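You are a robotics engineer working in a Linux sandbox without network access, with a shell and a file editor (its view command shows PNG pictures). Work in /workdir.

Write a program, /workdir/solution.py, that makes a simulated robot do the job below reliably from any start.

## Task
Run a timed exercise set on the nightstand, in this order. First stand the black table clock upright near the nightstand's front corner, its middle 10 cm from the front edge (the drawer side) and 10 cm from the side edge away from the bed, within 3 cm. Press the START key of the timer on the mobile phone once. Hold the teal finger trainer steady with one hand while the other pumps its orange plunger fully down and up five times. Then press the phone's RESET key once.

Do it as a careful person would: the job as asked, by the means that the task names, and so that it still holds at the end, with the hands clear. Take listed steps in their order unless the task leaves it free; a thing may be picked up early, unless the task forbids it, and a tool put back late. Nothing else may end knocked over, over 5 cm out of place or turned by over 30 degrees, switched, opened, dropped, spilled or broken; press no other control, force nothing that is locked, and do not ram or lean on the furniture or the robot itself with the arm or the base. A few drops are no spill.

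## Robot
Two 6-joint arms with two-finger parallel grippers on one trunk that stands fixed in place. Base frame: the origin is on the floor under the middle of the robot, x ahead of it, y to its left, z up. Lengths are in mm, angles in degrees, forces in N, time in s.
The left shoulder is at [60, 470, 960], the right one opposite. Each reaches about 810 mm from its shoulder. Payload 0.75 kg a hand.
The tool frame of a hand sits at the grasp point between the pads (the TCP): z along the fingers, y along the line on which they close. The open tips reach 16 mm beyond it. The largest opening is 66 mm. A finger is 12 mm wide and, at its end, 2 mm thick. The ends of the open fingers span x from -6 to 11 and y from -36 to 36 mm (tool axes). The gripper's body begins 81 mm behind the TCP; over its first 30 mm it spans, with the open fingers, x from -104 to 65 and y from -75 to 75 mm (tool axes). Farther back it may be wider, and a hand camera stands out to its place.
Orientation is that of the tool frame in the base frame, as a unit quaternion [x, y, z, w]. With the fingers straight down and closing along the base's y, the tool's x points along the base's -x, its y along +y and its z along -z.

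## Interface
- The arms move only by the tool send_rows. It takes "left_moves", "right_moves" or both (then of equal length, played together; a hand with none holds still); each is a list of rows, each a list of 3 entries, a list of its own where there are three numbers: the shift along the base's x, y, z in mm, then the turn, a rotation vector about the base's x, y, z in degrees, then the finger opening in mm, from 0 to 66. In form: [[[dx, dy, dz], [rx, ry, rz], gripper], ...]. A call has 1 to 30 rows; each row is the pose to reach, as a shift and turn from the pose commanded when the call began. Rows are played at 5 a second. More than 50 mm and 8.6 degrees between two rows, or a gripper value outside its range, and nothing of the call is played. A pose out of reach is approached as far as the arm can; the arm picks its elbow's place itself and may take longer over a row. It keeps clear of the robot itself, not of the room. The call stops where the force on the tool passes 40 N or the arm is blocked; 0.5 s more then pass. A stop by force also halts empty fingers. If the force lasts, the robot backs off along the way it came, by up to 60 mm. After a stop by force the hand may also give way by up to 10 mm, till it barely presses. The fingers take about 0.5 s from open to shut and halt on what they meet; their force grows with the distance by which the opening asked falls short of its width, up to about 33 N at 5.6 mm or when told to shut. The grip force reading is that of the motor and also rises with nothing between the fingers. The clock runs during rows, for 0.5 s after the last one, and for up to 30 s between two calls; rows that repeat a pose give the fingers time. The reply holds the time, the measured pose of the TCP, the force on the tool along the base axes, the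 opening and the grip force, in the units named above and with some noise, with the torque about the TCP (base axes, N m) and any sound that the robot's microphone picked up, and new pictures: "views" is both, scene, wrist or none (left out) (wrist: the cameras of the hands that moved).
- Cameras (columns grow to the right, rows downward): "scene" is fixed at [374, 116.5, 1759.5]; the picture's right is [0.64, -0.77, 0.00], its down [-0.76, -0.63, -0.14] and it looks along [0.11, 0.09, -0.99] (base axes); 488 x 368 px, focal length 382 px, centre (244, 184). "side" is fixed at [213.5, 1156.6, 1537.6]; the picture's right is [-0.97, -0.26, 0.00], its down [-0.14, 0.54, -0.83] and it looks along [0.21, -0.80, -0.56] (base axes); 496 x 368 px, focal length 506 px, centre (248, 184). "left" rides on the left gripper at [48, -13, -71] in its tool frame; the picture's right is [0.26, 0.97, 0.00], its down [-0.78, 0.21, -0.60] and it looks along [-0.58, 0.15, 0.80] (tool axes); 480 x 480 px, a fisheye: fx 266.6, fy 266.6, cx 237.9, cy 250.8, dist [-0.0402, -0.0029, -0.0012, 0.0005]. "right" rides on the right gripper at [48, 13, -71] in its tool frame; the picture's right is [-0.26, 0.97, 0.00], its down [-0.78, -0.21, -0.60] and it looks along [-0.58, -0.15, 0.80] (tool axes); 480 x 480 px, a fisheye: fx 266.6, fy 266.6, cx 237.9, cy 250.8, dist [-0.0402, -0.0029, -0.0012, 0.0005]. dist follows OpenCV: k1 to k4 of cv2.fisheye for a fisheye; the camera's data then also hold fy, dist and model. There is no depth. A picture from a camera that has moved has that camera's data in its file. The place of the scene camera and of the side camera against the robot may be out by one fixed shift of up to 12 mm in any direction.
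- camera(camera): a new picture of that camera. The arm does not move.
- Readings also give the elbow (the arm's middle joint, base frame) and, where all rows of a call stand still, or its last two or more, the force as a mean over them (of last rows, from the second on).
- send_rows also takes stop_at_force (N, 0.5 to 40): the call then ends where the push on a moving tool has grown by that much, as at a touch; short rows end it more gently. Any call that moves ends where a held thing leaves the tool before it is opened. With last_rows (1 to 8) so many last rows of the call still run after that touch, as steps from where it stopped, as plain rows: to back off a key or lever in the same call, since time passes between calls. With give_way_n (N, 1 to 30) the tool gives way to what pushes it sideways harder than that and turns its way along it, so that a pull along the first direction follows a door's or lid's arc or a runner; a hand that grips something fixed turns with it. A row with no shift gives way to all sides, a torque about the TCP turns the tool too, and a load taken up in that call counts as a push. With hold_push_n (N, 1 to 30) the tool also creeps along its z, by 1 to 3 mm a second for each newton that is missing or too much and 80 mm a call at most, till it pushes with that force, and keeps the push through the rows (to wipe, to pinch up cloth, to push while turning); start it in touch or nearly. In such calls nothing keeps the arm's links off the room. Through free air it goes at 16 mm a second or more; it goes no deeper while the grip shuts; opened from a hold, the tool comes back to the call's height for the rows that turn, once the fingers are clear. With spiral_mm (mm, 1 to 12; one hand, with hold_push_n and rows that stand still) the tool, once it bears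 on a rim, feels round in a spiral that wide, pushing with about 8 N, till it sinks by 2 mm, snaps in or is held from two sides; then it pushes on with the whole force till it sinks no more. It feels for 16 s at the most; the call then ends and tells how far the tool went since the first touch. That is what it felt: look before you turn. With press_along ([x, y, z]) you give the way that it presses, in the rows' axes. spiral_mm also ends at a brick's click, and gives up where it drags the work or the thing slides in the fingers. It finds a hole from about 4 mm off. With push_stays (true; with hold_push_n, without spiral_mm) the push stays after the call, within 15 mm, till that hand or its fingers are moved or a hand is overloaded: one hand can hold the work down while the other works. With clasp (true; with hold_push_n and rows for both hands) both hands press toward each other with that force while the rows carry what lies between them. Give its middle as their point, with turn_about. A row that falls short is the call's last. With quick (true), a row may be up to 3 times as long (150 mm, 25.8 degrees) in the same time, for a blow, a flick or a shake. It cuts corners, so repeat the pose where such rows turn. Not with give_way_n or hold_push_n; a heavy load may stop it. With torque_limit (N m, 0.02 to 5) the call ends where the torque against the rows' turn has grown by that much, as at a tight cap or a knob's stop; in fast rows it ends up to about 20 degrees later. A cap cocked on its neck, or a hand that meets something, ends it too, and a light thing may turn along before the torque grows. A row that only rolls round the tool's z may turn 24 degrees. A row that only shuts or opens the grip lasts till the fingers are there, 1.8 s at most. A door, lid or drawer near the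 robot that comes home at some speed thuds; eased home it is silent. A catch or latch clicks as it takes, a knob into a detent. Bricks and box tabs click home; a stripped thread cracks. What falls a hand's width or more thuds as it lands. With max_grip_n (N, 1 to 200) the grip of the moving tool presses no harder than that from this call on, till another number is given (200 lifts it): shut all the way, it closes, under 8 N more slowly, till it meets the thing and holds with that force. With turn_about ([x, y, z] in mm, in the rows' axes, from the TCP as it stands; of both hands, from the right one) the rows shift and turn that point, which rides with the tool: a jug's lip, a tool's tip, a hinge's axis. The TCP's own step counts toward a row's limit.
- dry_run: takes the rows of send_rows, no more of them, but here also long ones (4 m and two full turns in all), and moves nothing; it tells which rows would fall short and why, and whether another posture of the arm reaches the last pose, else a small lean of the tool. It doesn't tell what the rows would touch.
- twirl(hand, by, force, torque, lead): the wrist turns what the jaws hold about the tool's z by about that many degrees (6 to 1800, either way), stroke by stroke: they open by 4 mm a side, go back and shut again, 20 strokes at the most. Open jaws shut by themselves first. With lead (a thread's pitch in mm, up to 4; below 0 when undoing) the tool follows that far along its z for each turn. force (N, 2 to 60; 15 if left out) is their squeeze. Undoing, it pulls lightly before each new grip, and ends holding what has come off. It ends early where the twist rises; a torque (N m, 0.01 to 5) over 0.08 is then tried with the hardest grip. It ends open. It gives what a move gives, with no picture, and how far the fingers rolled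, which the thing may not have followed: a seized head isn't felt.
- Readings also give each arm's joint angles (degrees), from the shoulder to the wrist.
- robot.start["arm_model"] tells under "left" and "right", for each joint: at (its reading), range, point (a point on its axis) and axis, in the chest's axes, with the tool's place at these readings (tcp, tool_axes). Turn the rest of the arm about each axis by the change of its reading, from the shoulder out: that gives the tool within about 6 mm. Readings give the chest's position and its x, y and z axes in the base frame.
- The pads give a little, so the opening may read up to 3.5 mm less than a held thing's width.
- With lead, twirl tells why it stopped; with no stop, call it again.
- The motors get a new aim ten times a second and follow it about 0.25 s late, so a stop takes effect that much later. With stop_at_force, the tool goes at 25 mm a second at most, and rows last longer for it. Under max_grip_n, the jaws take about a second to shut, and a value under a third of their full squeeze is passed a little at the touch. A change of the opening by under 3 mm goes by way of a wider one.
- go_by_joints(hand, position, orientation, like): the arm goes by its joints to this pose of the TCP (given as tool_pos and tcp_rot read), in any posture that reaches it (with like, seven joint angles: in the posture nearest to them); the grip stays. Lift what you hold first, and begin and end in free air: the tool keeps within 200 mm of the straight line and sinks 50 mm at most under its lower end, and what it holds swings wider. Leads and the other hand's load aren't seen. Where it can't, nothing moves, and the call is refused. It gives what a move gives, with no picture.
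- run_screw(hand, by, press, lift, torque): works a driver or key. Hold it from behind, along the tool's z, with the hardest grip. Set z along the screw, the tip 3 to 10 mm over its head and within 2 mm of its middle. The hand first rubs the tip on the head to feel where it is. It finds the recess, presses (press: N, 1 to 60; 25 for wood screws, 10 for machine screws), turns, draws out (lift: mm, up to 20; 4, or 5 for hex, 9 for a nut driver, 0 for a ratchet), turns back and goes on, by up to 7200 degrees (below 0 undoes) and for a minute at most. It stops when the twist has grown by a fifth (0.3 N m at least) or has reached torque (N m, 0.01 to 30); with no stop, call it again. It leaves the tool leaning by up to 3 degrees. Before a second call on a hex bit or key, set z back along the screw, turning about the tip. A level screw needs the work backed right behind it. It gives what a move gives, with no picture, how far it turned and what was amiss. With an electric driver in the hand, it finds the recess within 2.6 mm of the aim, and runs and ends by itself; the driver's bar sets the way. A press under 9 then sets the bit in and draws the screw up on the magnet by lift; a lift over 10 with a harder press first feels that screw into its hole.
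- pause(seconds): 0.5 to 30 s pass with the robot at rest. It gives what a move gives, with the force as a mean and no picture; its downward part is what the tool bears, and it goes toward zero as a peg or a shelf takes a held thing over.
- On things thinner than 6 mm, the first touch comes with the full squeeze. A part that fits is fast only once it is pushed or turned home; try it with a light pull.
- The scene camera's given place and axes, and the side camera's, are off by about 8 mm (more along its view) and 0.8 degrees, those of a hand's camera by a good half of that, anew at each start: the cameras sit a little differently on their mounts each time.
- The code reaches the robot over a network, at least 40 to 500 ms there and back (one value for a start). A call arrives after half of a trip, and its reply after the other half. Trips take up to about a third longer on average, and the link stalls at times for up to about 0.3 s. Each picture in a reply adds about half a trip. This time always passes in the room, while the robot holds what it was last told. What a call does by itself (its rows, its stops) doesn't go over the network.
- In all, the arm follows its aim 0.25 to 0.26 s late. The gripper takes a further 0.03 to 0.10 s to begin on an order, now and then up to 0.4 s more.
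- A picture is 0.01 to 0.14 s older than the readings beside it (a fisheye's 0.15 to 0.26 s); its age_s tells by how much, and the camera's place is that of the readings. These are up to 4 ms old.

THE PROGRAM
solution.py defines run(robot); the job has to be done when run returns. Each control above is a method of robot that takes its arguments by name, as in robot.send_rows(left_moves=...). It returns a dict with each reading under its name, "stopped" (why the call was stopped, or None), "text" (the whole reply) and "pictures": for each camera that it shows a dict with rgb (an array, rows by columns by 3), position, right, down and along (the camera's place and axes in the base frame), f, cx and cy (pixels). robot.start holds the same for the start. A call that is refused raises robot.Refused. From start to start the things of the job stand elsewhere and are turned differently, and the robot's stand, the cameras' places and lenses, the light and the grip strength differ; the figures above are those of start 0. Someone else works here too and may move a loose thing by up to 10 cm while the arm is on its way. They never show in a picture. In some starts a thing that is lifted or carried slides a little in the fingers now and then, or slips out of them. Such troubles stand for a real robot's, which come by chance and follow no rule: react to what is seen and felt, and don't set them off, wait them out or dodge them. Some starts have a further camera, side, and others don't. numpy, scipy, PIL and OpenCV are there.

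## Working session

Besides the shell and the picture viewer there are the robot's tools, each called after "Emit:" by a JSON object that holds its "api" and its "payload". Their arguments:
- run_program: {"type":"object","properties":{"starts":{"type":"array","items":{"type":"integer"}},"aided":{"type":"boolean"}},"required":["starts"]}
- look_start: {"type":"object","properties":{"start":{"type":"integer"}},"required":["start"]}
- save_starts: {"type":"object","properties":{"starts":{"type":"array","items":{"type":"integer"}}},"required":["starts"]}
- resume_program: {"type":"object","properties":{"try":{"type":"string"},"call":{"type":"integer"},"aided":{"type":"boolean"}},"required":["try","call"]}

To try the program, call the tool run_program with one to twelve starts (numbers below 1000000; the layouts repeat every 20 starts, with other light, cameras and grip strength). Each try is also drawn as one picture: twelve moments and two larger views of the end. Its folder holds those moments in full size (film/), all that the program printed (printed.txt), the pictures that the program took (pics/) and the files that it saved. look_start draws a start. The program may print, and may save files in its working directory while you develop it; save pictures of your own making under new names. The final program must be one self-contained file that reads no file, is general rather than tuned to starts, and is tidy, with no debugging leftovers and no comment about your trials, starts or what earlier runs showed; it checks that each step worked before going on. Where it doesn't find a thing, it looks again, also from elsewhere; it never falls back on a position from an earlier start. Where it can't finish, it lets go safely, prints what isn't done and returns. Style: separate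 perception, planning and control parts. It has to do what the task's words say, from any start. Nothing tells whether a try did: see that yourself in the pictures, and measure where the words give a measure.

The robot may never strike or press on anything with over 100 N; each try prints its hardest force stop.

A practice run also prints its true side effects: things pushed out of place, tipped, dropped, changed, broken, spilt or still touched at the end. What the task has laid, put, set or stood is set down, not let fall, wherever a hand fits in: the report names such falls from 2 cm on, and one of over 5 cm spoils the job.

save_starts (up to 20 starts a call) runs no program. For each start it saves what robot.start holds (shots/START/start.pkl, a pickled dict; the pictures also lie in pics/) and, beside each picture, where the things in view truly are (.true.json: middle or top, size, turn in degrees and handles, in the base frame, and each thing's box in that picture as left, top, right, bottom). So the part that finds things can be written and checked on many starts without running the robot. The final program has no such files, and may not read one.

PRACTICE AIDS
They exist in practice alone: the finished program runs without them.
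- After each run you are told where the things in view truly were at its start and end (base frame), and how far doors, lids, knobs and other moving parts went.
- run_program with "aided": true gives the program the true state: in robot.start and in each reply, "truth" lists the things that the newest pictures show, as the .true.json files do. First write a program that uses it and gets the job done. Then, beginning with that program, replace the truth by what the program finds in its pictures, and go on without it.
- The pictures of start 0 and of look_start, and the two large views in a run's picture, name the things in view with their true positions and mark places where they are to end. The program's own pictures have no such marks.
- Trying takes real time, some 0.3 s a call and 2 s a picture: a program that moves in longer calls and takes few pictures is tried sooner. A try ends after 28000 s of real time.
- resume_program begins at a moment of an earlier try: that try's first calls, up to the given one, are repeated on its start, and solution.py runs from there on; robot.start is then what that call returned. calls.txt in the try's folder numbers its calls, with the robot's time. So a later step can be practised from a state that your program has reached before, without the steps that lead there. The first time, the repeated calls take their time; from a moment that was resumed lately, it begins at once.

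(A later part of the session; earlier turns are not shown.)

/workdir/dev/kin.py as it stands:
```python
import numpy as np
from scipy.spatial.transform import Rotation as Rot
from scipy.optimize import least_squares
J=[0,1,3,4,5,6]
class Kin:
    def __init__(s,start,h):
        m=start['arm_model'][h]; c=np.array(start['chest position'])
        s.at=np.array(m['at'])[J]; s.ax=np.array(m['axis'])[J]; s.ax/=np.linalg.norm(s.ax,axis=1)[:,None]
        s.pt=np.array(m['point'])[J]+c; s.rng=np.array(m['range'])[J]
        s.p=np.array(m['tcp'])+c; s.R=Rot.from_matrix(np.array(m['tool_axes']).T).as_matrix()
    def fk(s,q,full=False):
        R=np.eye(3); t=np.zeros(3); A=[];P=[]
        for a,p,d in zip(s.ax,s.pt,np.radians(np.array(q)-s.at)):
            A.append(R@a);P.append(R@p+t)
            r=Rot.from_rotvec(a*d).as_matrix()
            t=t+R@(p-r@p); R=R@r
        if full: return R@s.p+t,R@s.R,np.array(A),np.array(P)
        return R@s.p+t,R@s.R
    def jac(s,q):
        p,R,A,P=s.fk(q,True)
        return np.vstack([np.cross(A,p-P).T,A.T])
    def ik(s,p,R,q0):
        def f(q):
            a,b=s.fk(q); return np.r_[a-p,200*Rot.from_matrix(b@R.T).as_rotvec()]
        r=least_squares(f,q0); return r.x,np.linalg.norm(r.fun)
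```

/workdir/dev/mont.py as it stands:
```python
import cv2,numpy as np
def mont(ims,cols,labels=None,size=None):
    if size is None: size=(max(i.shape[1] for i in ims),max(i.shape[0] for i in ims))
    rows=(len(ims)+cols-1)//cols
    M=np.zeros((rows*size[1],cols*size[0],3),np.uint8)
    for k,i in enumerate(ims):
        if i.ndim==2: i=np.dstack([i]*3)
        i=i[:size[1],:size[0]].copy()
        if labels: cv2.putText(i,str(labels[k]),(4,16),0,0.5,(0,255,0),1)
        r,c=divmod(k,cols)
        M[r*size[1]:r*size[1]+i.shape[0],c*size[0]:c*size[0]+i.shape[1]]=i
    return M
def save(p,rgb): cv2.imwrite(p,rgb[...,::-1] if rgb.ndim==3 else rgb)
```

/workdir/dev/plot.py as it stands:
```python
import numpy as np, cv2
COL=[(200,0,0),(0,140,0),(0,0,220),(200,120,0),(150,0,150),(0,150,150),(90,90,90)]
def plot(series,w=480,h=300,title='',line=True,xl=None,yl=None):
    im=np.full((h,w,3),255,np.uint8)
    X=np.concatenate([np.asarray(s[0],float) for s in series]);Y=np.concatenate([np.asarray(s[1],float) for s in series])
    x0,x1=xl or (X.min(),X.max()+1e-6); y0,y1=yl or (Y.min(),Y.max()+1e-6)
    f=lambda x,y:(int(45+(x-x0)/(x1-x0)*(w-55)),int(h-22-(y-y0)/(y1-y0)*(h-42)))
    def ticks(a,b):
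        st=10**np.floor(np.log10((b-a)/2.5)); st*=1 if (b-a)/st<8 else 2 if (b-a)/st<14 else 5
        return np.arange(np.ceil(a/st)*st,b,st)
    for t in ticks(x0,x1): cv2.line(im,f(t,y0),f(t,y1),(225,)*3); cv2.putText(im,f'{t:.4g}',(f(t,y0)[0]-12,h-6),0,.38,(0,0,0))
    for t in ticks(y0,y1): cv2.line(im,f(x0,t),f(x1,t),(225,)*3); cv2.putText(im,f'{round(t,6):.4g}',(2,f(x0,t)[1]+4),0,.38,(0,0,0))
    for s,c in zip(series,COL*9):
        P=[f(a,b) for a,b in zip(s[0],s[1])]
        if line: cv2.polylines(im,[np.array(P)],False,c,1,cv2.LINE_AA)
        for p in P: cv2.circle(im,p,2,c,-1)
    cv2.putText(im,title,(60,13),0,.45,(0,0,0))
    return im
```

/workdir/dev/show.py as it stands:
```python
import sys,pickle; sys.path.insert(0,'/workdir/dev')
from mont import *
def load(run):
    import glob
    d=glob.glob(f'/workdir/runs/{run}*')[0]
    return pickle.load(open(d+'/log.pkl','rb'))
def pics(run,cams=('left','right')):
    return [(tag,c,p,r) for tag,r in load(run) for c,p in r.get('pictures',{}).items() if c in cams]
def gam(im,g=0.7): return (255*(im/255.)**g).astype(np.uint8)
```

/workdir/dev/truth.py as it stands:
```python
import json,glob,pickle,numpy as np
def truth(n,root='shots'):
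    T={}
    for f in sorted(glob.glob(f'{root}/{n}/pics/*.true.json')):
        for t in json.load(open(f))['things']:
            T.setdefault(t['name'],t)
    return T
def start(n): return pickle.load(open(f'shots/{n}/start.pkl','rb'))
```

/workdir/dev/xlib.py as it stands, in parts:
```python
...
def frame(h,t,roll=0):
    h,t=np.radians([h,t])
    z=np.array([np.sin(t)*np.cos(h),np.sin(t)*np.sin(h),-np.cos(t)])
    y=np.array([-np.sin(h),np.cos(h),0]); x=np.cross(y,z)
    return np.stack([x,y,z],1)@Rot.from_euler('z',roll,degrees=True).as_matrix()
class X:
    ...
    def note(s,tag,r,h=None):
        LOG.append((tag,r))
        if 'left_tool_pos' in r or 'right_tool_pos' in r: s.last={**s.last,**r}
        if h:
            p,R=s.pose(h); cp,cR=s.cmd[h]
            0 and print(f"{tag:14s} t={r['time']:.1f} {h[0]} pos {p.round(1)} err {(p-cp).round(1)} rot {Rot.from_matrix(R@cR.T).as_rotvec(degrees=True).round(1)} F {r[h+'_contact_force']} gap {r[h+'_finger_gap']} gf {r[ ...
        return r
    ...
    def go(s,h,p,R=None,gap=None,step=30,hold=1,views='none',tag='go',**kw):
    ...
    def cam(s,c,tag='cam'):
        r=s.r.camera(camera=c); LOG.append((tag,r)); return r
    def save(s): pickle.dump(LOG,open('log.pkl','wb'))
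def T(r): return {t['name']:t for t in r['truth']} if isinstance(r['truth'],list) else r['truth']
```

```bash
cd /workdir; cat runs/004*/printed.txt | cut -c1-220
```

```text
k 21.0 cz 783.9 [603.0, 98.6, 782.2] [-20.4, 14.0, 4.6] []  
k 22.0 cz 778.9 [603.3, 98.0, 777.5] [-21.7, 14.8, 4.1] []  
k 23.0 cz 773.9 [604.0, 96.9, 773.9] [-13.6, 9.7, 4.8] []  
k 24.0 cz 768.9 [605.3, 96.0, 772.0] [4.0, -2.0, 5.6] []  
k 24.9 cz 763.9 [604.7, 96.5, 766.2] [-16.5, 11.3, 8.0] [('phone sta', 1.0)]  ['heard: click']
k 26.0 cz 758.9 [605.5, 95.7, 766.0] [-16.0, 11.0, 10.5] [('phone sta', 1.0)]  ['heard: click']
k 26.9 cz 753.9 [606.9, 94.8, 765.8] [-20.4, 13.0, 13.4] []  
k 27.9 cz 748.9 [607.4, 94.5, 765.6] [-19.1, 12.6, 17.3] []  
k 28.9 cz 743.9 [609.1, 93.2, 765.4] [-21.0, 14.5, 22.5] []  
k 29.9 cz 738.9 [610.0, 92.3, 765.3] [-22.7, 14.9, 24.5] []  
k 31.4 cz 766.5 [612.7, 90.3, 766.5] [5.5, -4.0, 0.1] [] stopped in row 1 (left hand): the force on the tool passed its limit at 40 N (the readings are from after the stop); the commanded pose is now the measured one ['s
k 32.6 cz 728.9 [615.5, 88.8, 765.6] [5.3, -3.4, 21.8] []  ['stops so far: 1, the hardest at 40 N']
k 33.5 cz 723.9 [616.4, 88.3, 765.8] [1.2, 0.2, 18.7] []  ['stops so far: 1, the hardest at 40 N']
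u 34.6 cz 733.9 [616.6, 88.1, 766.1] [12.3, -7.2, 13.5] []  ['stops so far: 1, the hardest at 40 N']
u 35.6 cz 748.9 [615.1, 89.4, 766.4] [22.7, -14.8, 2.6] []  ['stops so far: 1, the hardest at 40 N']
u 36.5 cz 763.9 [609.6, 92.1, 766.4] [22.4, -14.8, -3.2] [('phone sta', 1.0)]  ['heard: click, click', 'stops so far: 1, the hardest at 40 N']
u 37.8 cz 778.9 [603.6, 95.4, 766.4] [25.7, -15.7, -6.9] []  ['heard: click, click', 'stops so far: 1, the hardest at 40 N']
u 38.8 cz 793.9 [600.6, 97.5, 771.8] [12.0, -7.4, -8.4] []  ['stops so far: 1, the hardest at 40 N']
u 39.9 cz 808.9 [600.3, 97.5, 784.4] [0.6, -0.9, -7.6] []  ['stops so far: 1, the hardest at 40 N']
u 40.8 cz 823.9 [602.0, 96.5, 799.4] [1.8, -1.1, -8.2] []  ['stops so far: 1, the hardest at 40 N']
p 45.4 cz 837.9 [512.0, 43.1, 852.5] [0.8, -1.9, 5.0] []  ['stops so far: 1, the hardest at 40 N']
p 46.5 cz 832.9 [512.2, 42.8, 846.0] [2.1, -1.8, 6.0] []  ['stops so far: 1, the hardest at 40 N']
p 47.5 cz 827.9 [512.2, 42.8, 841.5] [2.6, -1.8, 6.6] []  ['stops so far: 1, the hardest at 40 N']
p 48.6 cz 822.9 [512.0, 42.1, 836.9] [2.7, -1.8, 5.9] []  ['stops so far: 1, the hardest at 40 N']
p 49.6 cz 817.9 [512.0, 42.0, 832.5] [2.6, -1.3, 6.2] []  ['stops so far: 1, the hardest at 40 N']
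p 50.7 cz 812.9 [511.6, 41.8, 827.5] [2.5, -1.9, 6.2] []  ['stops so far: 1, the hardest at 40 N']
p 51.7 cz 807.9 [511.8, 42.0, 821.9] [2.8, -2.0, 5.3] []  ['stops so far: 1, the hardest at 40 N']
p 52.7 cz 802.9 [512.3, 41.4, 820.4] [0.9, -0.5, 7.8] []  ['stops so far: 1, the hardest at 40 N']
p 53.8 cz 797.9 [512.5, 41.1, 818.1] [1.2, -1.0, 9.7] [('trainer p', 2.5)]  ['stops so far: 1, the hardest at 40 N']
p 54.8 cz 787.9 [512.9, 41.2, 812.6] [-0.1, 0.9, 13.4] [('trainer p', 7.8)]  ['stops so far: 1, the hardest at 40 N']
p 55.9 cz 777.9 [513.7, 40.3, 806.5] [-5.2, 5.6, 16.8] [('trainer p', 13.9)]  ['stops so far: 1, the hardest at 40 N']
p 56.9 cz 767.9 [516.1, 38.7, 806.1] [-4.4, 4.6, 25.0] [('trainer p', 15.0)]  ['stops so far: 1, the hardest at 40 N']
p 57.9 cz 757.9 [519.3, 36.6, 808.0] [-19.2, 18.9, 28.7] [('trainer p', 15.0)]  ['stops so far: 1, the hardest at 40 N']
p 59.0 cz 815.2 [521.9, 34.9, 815.2] [-4.5, 3.7, 5.8] [('trainer p', 9.2)] stopped in row 1 (left hand): the force on the tool passed its limit at 40 N (the readings are from after the stop); the commanded pose is now th
p 60.5 cz 737.9 [524.3, 30.7, 790.7] [2.6, 0.3, 29.2] [('trainer p', 15.0)]  ['stops so far: 2, the hardest at 40 N']
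u 61.5 cz 757.9 [522.3, 32.3, 790.9] [17.4, -14.6, 11.2] [('trainer p', 15.0)]  ['stops so far: 2, the hardest at 40 N']
u 62.5 cz 772.9 [517.1, 36.2, 793.0] [16.1, -14.1, 7.6] [('trainer p', 12.6)]  ['stops so far: 2, the hardest at 40 N']
u 63.6 cz 787.9 [511.8, 40.1, 794.4] [15.4, -12.3, 2.3] [('trainer p', 7.2)]  ['stops so far: 2, the hardest at 40 N']
u 64.6 cz 802.9 [508.2, 42.5, 796.4] [12.3, -11.0, -2.9] [('trainer p', 1.9)]  ['stops so far: 2, the hardest at 40 N']
u 65.7 cz 817.9 [504.2, 45.7, 798.3] [13.9, -13.0, -8.4] []  ['stops so far: 2, the hardest at 40 N']
u 66.7 cz 832.9 [502.6, 47.1, 809.6] [10.0, -9.8, -8.3] []  ['stops so far: 2, the hardest at 40 N']
u 67.8 cz 847.9 [501.2, 48.2, 821.1] [1.0, -0.1, -9.2] []  ['stops so far: 2, the hardest at 40 N']
u 68.8 cz 862.9 [501.8, 47.3, 835.9] [-0.3, -0.5, -8.5] []  ['stops so far: 2, the hardest at 40 N']
u 69.9 cz 877.9 [502.9, 46.3, 851.4] [0.8, 1.0, -8.4] []  ['stops so far: 2, the hardest at 40 N']
```

```bash
cd /workdir; python3 -c "
import sys; sys.path.insert(0,'dev')
from show import *
P=[p for p in pics('004') if p[0] in('fin66','fin33','fin0','k10','k0','k-10','u60','p40','p-15','p-40','p-80','after')]
save('dev/a.png',mont([gam(p[2]['rgb']) for p in P],4,[p[0] for p in P]))
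"
```

```text
(no output)
```

View /workdir/dev/a.png

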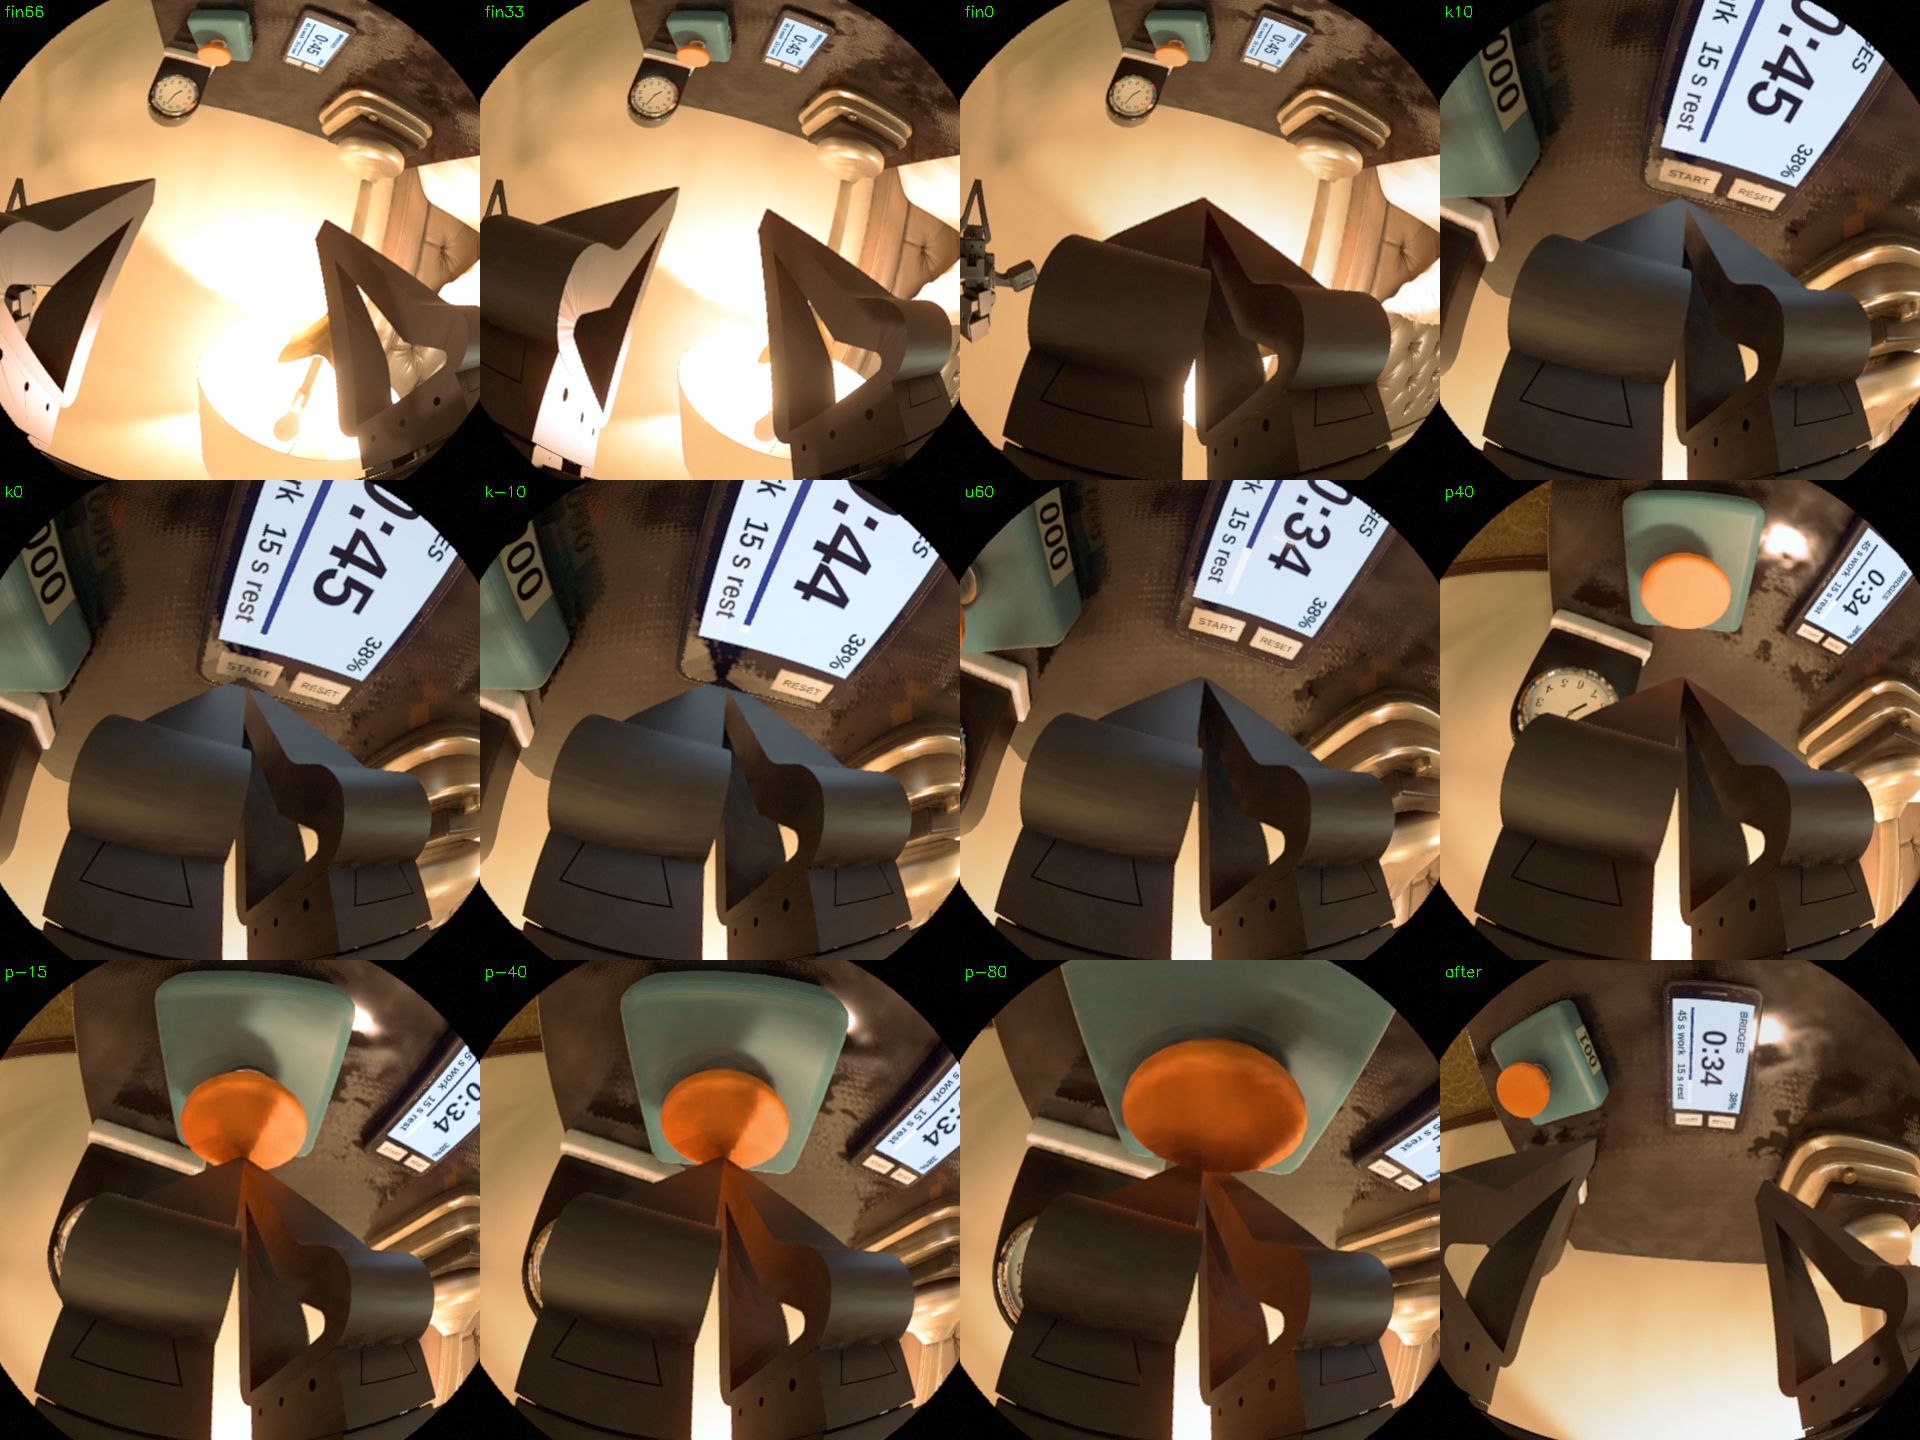

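```bash
cd /workdir; cat >> dev/xlib.py <<'E'
def both(x,L,Rr,views='none',tag='both',hold=1):
    rows={}
    n=1
    for h,(p,R,g) in(('left',L),('right',Rr)):
        cp,cR=x.cmd[h]; d=np.array(p,float)-cp; w=Rot.from_matrix(R@cR.T).as_rotvec(degrees=True)
        n=max(n,int(np.ceil(np.linalg.norm(d)/30)),int(np.ceil(np.linalg.norm(w)/7))); rows[h]=(d,w,g)
        x.cmd[h]=(np.array(p,float),R); x.gap[h]=g
    kw={h+'_moves':[[(d*min(1,k/n)).tolist(),(w*min(1,k/n)).tolist(),float(g)] for k in range(1,n+1+hold)] for h,(d,w,g) in rows.items()}
    if views!='none': kw['views']=views
    return x.note(tag,x.r.send_rows(**kw))
E
cat > dev/x4.py <<'E'
def run(robot):
    x=X(robot)
    for h in('left','right'): x.cmd[h]=(x.cmd[h][0],frame(0,0))
    try:
        t=T(robot.start)
        def up(r): t.update(T(r))
        LA=([270,260,1100],frame(-35,15),66); RA=([290,-130,1100],frame(42,15),66)
        up(both(x,LA,RA,'both','survey'))
        if 'side' in robot.start['pictures']: x.cam('side','survey')
        LB=([370,260,1060],frame(-45,55),66); RB=([370,-130,1090],frame(10,55),66)
        both(x,LB,RB,'wrist','fin66')
        both(x,LB[:2]+(0,),RB[:2]+(0,),'wrist','fin0',hold=4)
        ck=np.array(t['table clock']['centre']); ck[2]=838; R=frame(31,45)
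        LC=([320,280,1020],frame(-45,30),66)
        up(both(x,LC,(ck-R[:,2]*130+[0,0,30],R,66),'wrist','c130'))
        ck=np.array(t['table clock']['centre']); ck[2]=838
        x.go('right',ck-R[:,2]*75+[0,0,25],views='wrist',tag='c70')
        x.go('right',ck-R[:,2]*180+[0,0,80])
        tr=np.array(t['finger press trainer']['centre'])
        x.go('right',tr+[-70,-80,220],frame(48,35),gap=0,views='wrist',tag='rtr')
        x.go('right',*RA[:2])
        key=np.array(t['phone start key']['centre']); R=frame(-35,25)
        up(x.go('left',key+[-15,10,130],R,gap=0,views='wrist',tag='k130'))
        key=np.array(t['phone start key']['centre'])
        x.go('left',key+[5,-5,60],R,views='wrist',tag='k60')
        x.go('left',tr+[0,40,210],frame(-95,30),views='wrist',tag='ltr')
    finally: x.save()
E
cat dev/xlib.py dev/x4.py > solution.py
```

```text
(no output)
```

Emit:
{"api": "run_program", "payload": {"starts": [1,3,5,6], "aided": true}}

```text
start 1: the program ran to its end; ended at 27 s after 12 calls; force stops 0; side effects: none; picture: runs/005_start1/film.png
truly, at the start (base frame, mm): table clock middle [551.0, 15.0, 802.0], turned -149.0 degrees; nightstand top top [523.0, 297.0, 735.0], turned -135.0 degrees; phone start key middle [565.0, 137.0, 745.0], slid to -0.0 (shut 0.0, open 1.0); finger press trainer middle [433.0, 47.0, 752.0], turned -131.0 degrees; trainer plunger middle [433.0, 47.0, 788.0], slid to -0.0 (shut 0.0, open 15.0); phone reset key middle [584.0, 157.0, 745.0], slid to -0.0 (shut 0.0, open 1.0); mobile phone middle [537.0, 184.0, 740.0], turned -45.0 degrees; bedside lamp switch middle [673.0, 232.0, 782.0], slid to -0.0 (shut 0.0, open 4.0); bedside lamp middle [764.0, 212.0, 1132.0], turned -135.0 degrees
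truly, at the end (base frame, mm): table clock middle [551.0, 15.0, 802.0], turned -149.0 degrees; nightstand top top [523.0, 297.0, 735.0], turned -135.0 degrees; phone start key middle [565.0, 137.0, 745.0], slid to -0.0 (shut 0.0, open 1.0); finger press trainer middle [433.0, 47.0, 752.0], turned -131.0 degrees; trainer plunger middle [433.0, 47.0, 788.0], slid to -0.0 (shut 0.0, open 15.0); phone reset key middle [584.0, 157.0, 745.0], slid to -0.0 (shut 0.0, open 1.0); mobile phone middle [537.0, 184.0, 740.0], turned -45.0 degrees; bedside lamp switch middle [673.0, 232.0, 782.0], slid to -0.0 (shut 0.0, open 4.0); bedside lamp middle [764.0, 212.0, 1132.0], turned -135.0 degrees; top nightstand drawer middle [586.0, 253.0, 600.0], slid to 0.0 (shut 0.0, open 330.0)
truly, parts that move: phone start key slides from 0 (shut) to 1 (open) mm: -0 at the start, -0 to -0 on the way, -0 at the end; trainer plunger slides from 0 (shut) to 15 (open) mm: -0 at the start, -0 to -0 on the way, -0 at the end; phone reset key slides from 0 (shut) to 1 (open) mm: -0 at the start, -0 to -0 on the way, -0 at the end; bedside lamp switch slides from 0 (shut) to 4 (open) mm: -0 at the start, -0 to -0 on the way, -0 at the end; top nightstand drawer slides from 0 (shut) to 330 (open) mm: 0 at the start, 0 to 0 on the way, 0 at the end

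start 3: the program ran to its end; ended at 23 s after 12 calls; force stops 0; side effects: none; picture: runs/005_start3/film.png
truly, at the start (base frame, mm): table clock middle [560.0, -72.0, 802.0], turned -149.0 degrees; nightstand top top [523.0, 226.0, 735.0], turned -135.0 degrees; phone start key middle [565.0, 66.0, 745.0], slid to -0.0 (shut 0.0, open 1.0); finger press trainer middle [463.0, 1.0, 752.0], turned 120.0 degrees; trainer plunger middle [463.0, 1.0, 788.0], slid to -0.0 (shut 0.0, open 15.0); phone reset key middle [584.0, 86.0, 745.0], slid to -0.0 (shut 0.0, open 1.0); mobile phone middle [537.0, 113.0, 740.0], turned -45.0 degrees
truly, at the end (base frame, mm): table clock middle [560.0, -72.0, 802.0], turned -149.0 degrees; nightstand top top [523.0, 226.0, 735.0], turned -135.0 degrees; phone start key middle [565.0, 66.0, 745.0], slid to -0.0 (shut 0.0, open 1.0); finger press trainer middle [463.0, 1.0, 752.0], turned 120.0 degrees; trainer plunger middle [463.0, 1.0, 788.0], slid to -0.0 (shut 0.0, open 15.0); phone reset key middle [584.0, 86.0, 745.0], slid to -0.0 (shut 0.0, open 1.0); mobile phone middle [537.0, 113.0, 740.0], turned -45.0 degrees; bedside lamp switch middle [673.0, 161.0, 782.0], slid to -0.0 (shut 0.0, open 4.0); bedside lamp middle [764.0, 141.0, 1132.0], turned -135.0 degrees; top nightstand drawer middle [586.0, 182.0, 600.0], slid to 0.0 (shut 0.0, open 330.0)
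truly, parts that move: phone start key slides from 0 (shut) to 1 (open) mm: -0 at the start, -0 to -0 on the way, -0 at the end; trainer plunger slides from 0 (shut) to 15 (open) mm: -0 at the start, -0 to -0 on the way, -0 at the end; phone reset key slides from 0 (shut) to 1 (open) mm: -0 at the start, -0 to -0 on the way, -0 at the end; bedside lamp switch slides from 0 (shut) to 4 (open) mm: -0 at the start, -0 to -0 on the way, -0 at the end; top nightstand drawer slides from 0 (shut) to 330 (open) mm: 0 at the start, 0 to 0 on the way, 0 at the end

start 5: the program ran to its end; ended at 29 s after 12 calls; force stops 0; side effects: none; picture: runs/005_start5/film.png
truly, at the start (base frame, mm): table clock middle [605.0, -39.0, 802.0], turned -149.0 degrees; nightstand top top [594.0, 297.0, 735.0], turned -135.0 degrees; phone start key middle [635.0, 137.0, 745.0], slid to -0.0 (shut 0.0, open 1.0); finger press trainer middle [499.0, 42.0, 752.0], turned -27.0 degrees; trainer plunger middle [499.0, 42.0, 788.0], slid to -0.0 (shut 0.0, open 15.0); phone reset key middle [655.0, 157.0, 745.0], slid to -0.0 (shut 0.0, open 1.0)
truly, at the end (base frame, mm): table clock middle [605.0, -39.0, 802.0], turned -149.0 degrees; nightstand top top [594.0, 297.0, 735.0], turned -135.0 degrees; phone start key middle [635.0, 137.0, 745.0], slid to -0.0 (shut 0.0, open 1.0); finger press trainer middle [499.0, 42.0, 752.0], turned -27.0 degrees; trainer plunger middle [499.0, 42.0, 788.0], slid to -0.0 (shut 0.0, open 15.0); phone reset key middle [655.0, 157.0, 745.0], slid to -0.0 (shut 0.0, open 1.0); mobile phone middle [608.0, 184.0, 740.0], turned -45.0 degrees; bedside lamp switch middle [744.0, 232.0, 782.0], slid to -0.0 (shut 0.0,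 open 4.0); bedside lamp middle [834.0, 212.0, 1132.0], turned -135.0 degrees; top nightstand drawer middle [657.0, 253.0, 600.0], slid to 0.0 (shut 0.0, open 330.0)
truly, parts that move: phone start key slides from 0 (shut) to 1 (open) mm: -0 at the start, -0 to -0 on the way, -0 at the end; trainer plunger slides from 0 (shut) to 15 (open) mm: -0 at the start, -0 to -0 on the way, -0 at the end; phone reset key slides from 0 (shut) to 1 (open) mm: -0 at the start, -0 to -0 on the way, -0 at the end; bedside lamp switch slides from 0 (shut) to 4 (open) mm: -0 at the start, -0 to -0 on the way, -0 at the end; top nightstand drawer slides from 0 (shut) to 330 (open) mm: 0 at the start, 0 to 0 on the way, 0 at the end

start 6: the program ran to its end; ended at 30 s after 12 calls; force stops 0; side effects: none; picture: runs/005_start6/film.png
truly, at the start (base frame, mm): table clock middle [464.0, -13.0, 802.0], turned -149.0 degrees; nightstand top top [488.0, 332.0, 735.0], turned -135.0 degrees; phone start key middle [529.0, 172.0, 745.0], slid to -0.0 (shut 0.0, open 1.0); finger press trainer middle [404.0, 93.0, 752.0], turned 148.0 degrees; trainer plunger middle [404.0, 93.0, 788.0], slid to -0.0 (shut 0.0, open 15.0); phone reset key middle [549.0, 192.0, 745.0], slid to -0.0 (shut 0.0, open 1.0); mobile phone middle [502.0, 219.0, 740.0], turned -45.0 degrees; bedside lamp switch middle [638.0, 267.0, 782.0], slid to -0.0 (shut 0.0, open 4.0); bedside lamp middle [728.0, 247.0, 1132.0], turned -135.0 degrees; top nightstand drawer middle [551.0, 288.0, 600.0], slid to 0.0 (shut 0.0, open 330.0)
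truly, at the end (base frame, mm): table clock middle [464.0, -13.0, 802.0], turned -149.0 degrees; nightstand top top [488.0, 332.0, 735.0], turned -135.0 degrees; phone start key middle [529.0, 172.0, 745.0], slid to -0.0 (shut 0.0, open 1.0); finger press trainer middle [404.0, 93.0, 752.0], turned 148.0 degrees; trainer plunger middle [404.0, 93.0, 788.0], slid to -0.0 (shut 0.0, open 15.0); phone reset key middle [549.0, 192.0, 745.0], slid to -0.0 (shut 0.0, open 1.0); mobile phone middle [502.0, 219.0, 740.0], turned -45.0 degrees; bedside lamp switch middle [638.0, 267.0, 782.0], slid to -0.0 (shut 0.0, open 4.0); bedside lamp middle [728.0, 247.0, 1132.0], turned -135.0 degrees; top nightstand drawer middle [551.0, 288.0, 600.0], slid to 0.0 (shut 0.0, open 330.0)
truly, parts that move: phone start key slides from 0 (shut) to 1 (open) mm: -0 at the start, -0 to -0 on the way, -0 at the end; trainer plunger slides from 0 (shut) to 15 (open) mm: -0 at the start, -0 to -0 on the way, -0 at the end; phone reset key slides from 0 (shut) to 1 (open) mm: -0 at the start, -0 to -0 on the way, -0 at the end; bedside lamp switch slides from 0 (shut) to 4 (open) mm: -0 at the start, -0 to -0 on the way, -0 at the end; top nightstand drawer slides from 0 (shut) to 330 (open) mm: 0 at the start, 0 to 0 on the way, 0 at the end
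```

```bash
cd /workdir
python3 -c "
import sys; sys.path.insert(0,'dev')
from show import *
P=[p for p in pics('005_start5') if p[0] not in('start','fin0')]+[p for p in pics('005_start6') if p[0] in('survey',)]
save('dev/a.png',mont([gam(p[2]['rgb']) for p in P if p[0]!='k130'][:12],4,[p[0] for p in P if p[0]!='k130']))
"
```

```text
(no output)
```

View /workdir/dev/a.png

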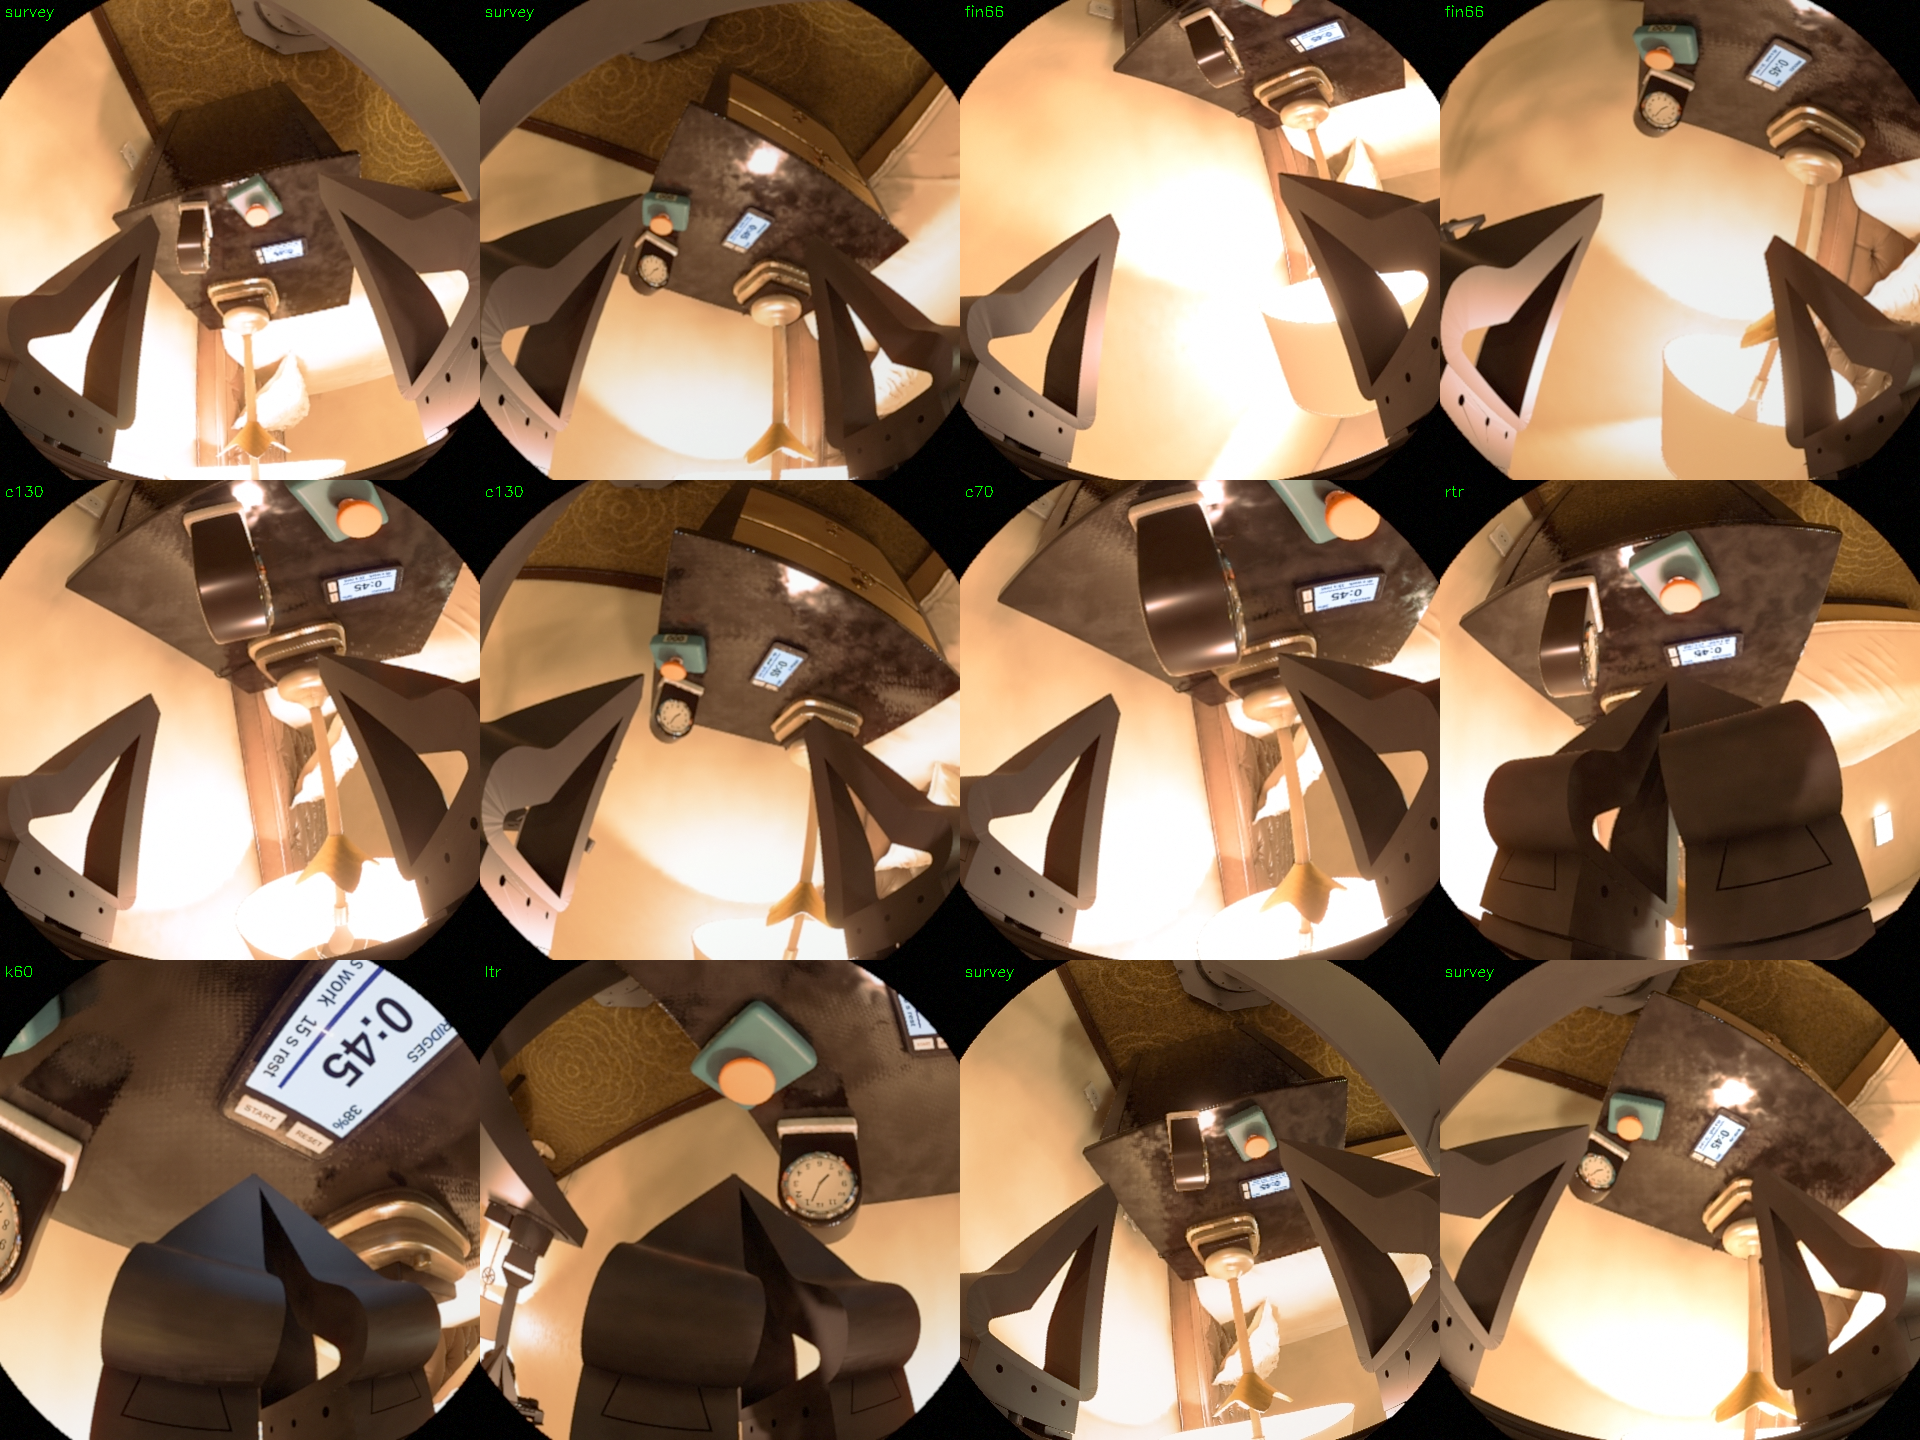

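```bash
cd /workdir; cat > dev/t.py <<'E'
import sys; sys.path.insert(0,'dev')
from show import *
def zoom(im,x,y,w,h,k,g=0.55):
    z=cv2.resize(gam(im,g)[y:y+h,x:x+w],None,fx=k,fy=k,interpolation=cv2.INTER_CUBIC)
    for a in range((x+9)//10*10,x+w,10):
        X=int((a-x+.5)*k); cv2.line(z,(X,0),(X,6),(0,0,255)); 
        if a%20==0: cv2.putText(z,str(a),(X-12,18),0,.4,(0,0,255))
    for a in range((y+9)//10*10,y+h,10):
        Y=int((a-y+.5)*k); cv2.line(z,(0,Y),(6,Y),(0,0,255)); 
        if a%20==0: cv2.putText(z,str(a),(8,Y+4),0,.4,(0,0,255))
    return z
P={p[0]:p[2]['rgb'] for p in pics('004')}
save('dev/a.png',mont([zoom(P['fin66'],90,165,290,110,4),zoom(P['fin16'],90,165,290,110,4),zoom(P['fin0'],90,165,290,110,4)],1))
E
python3 dev/t.py
```

```text
(no output)
```

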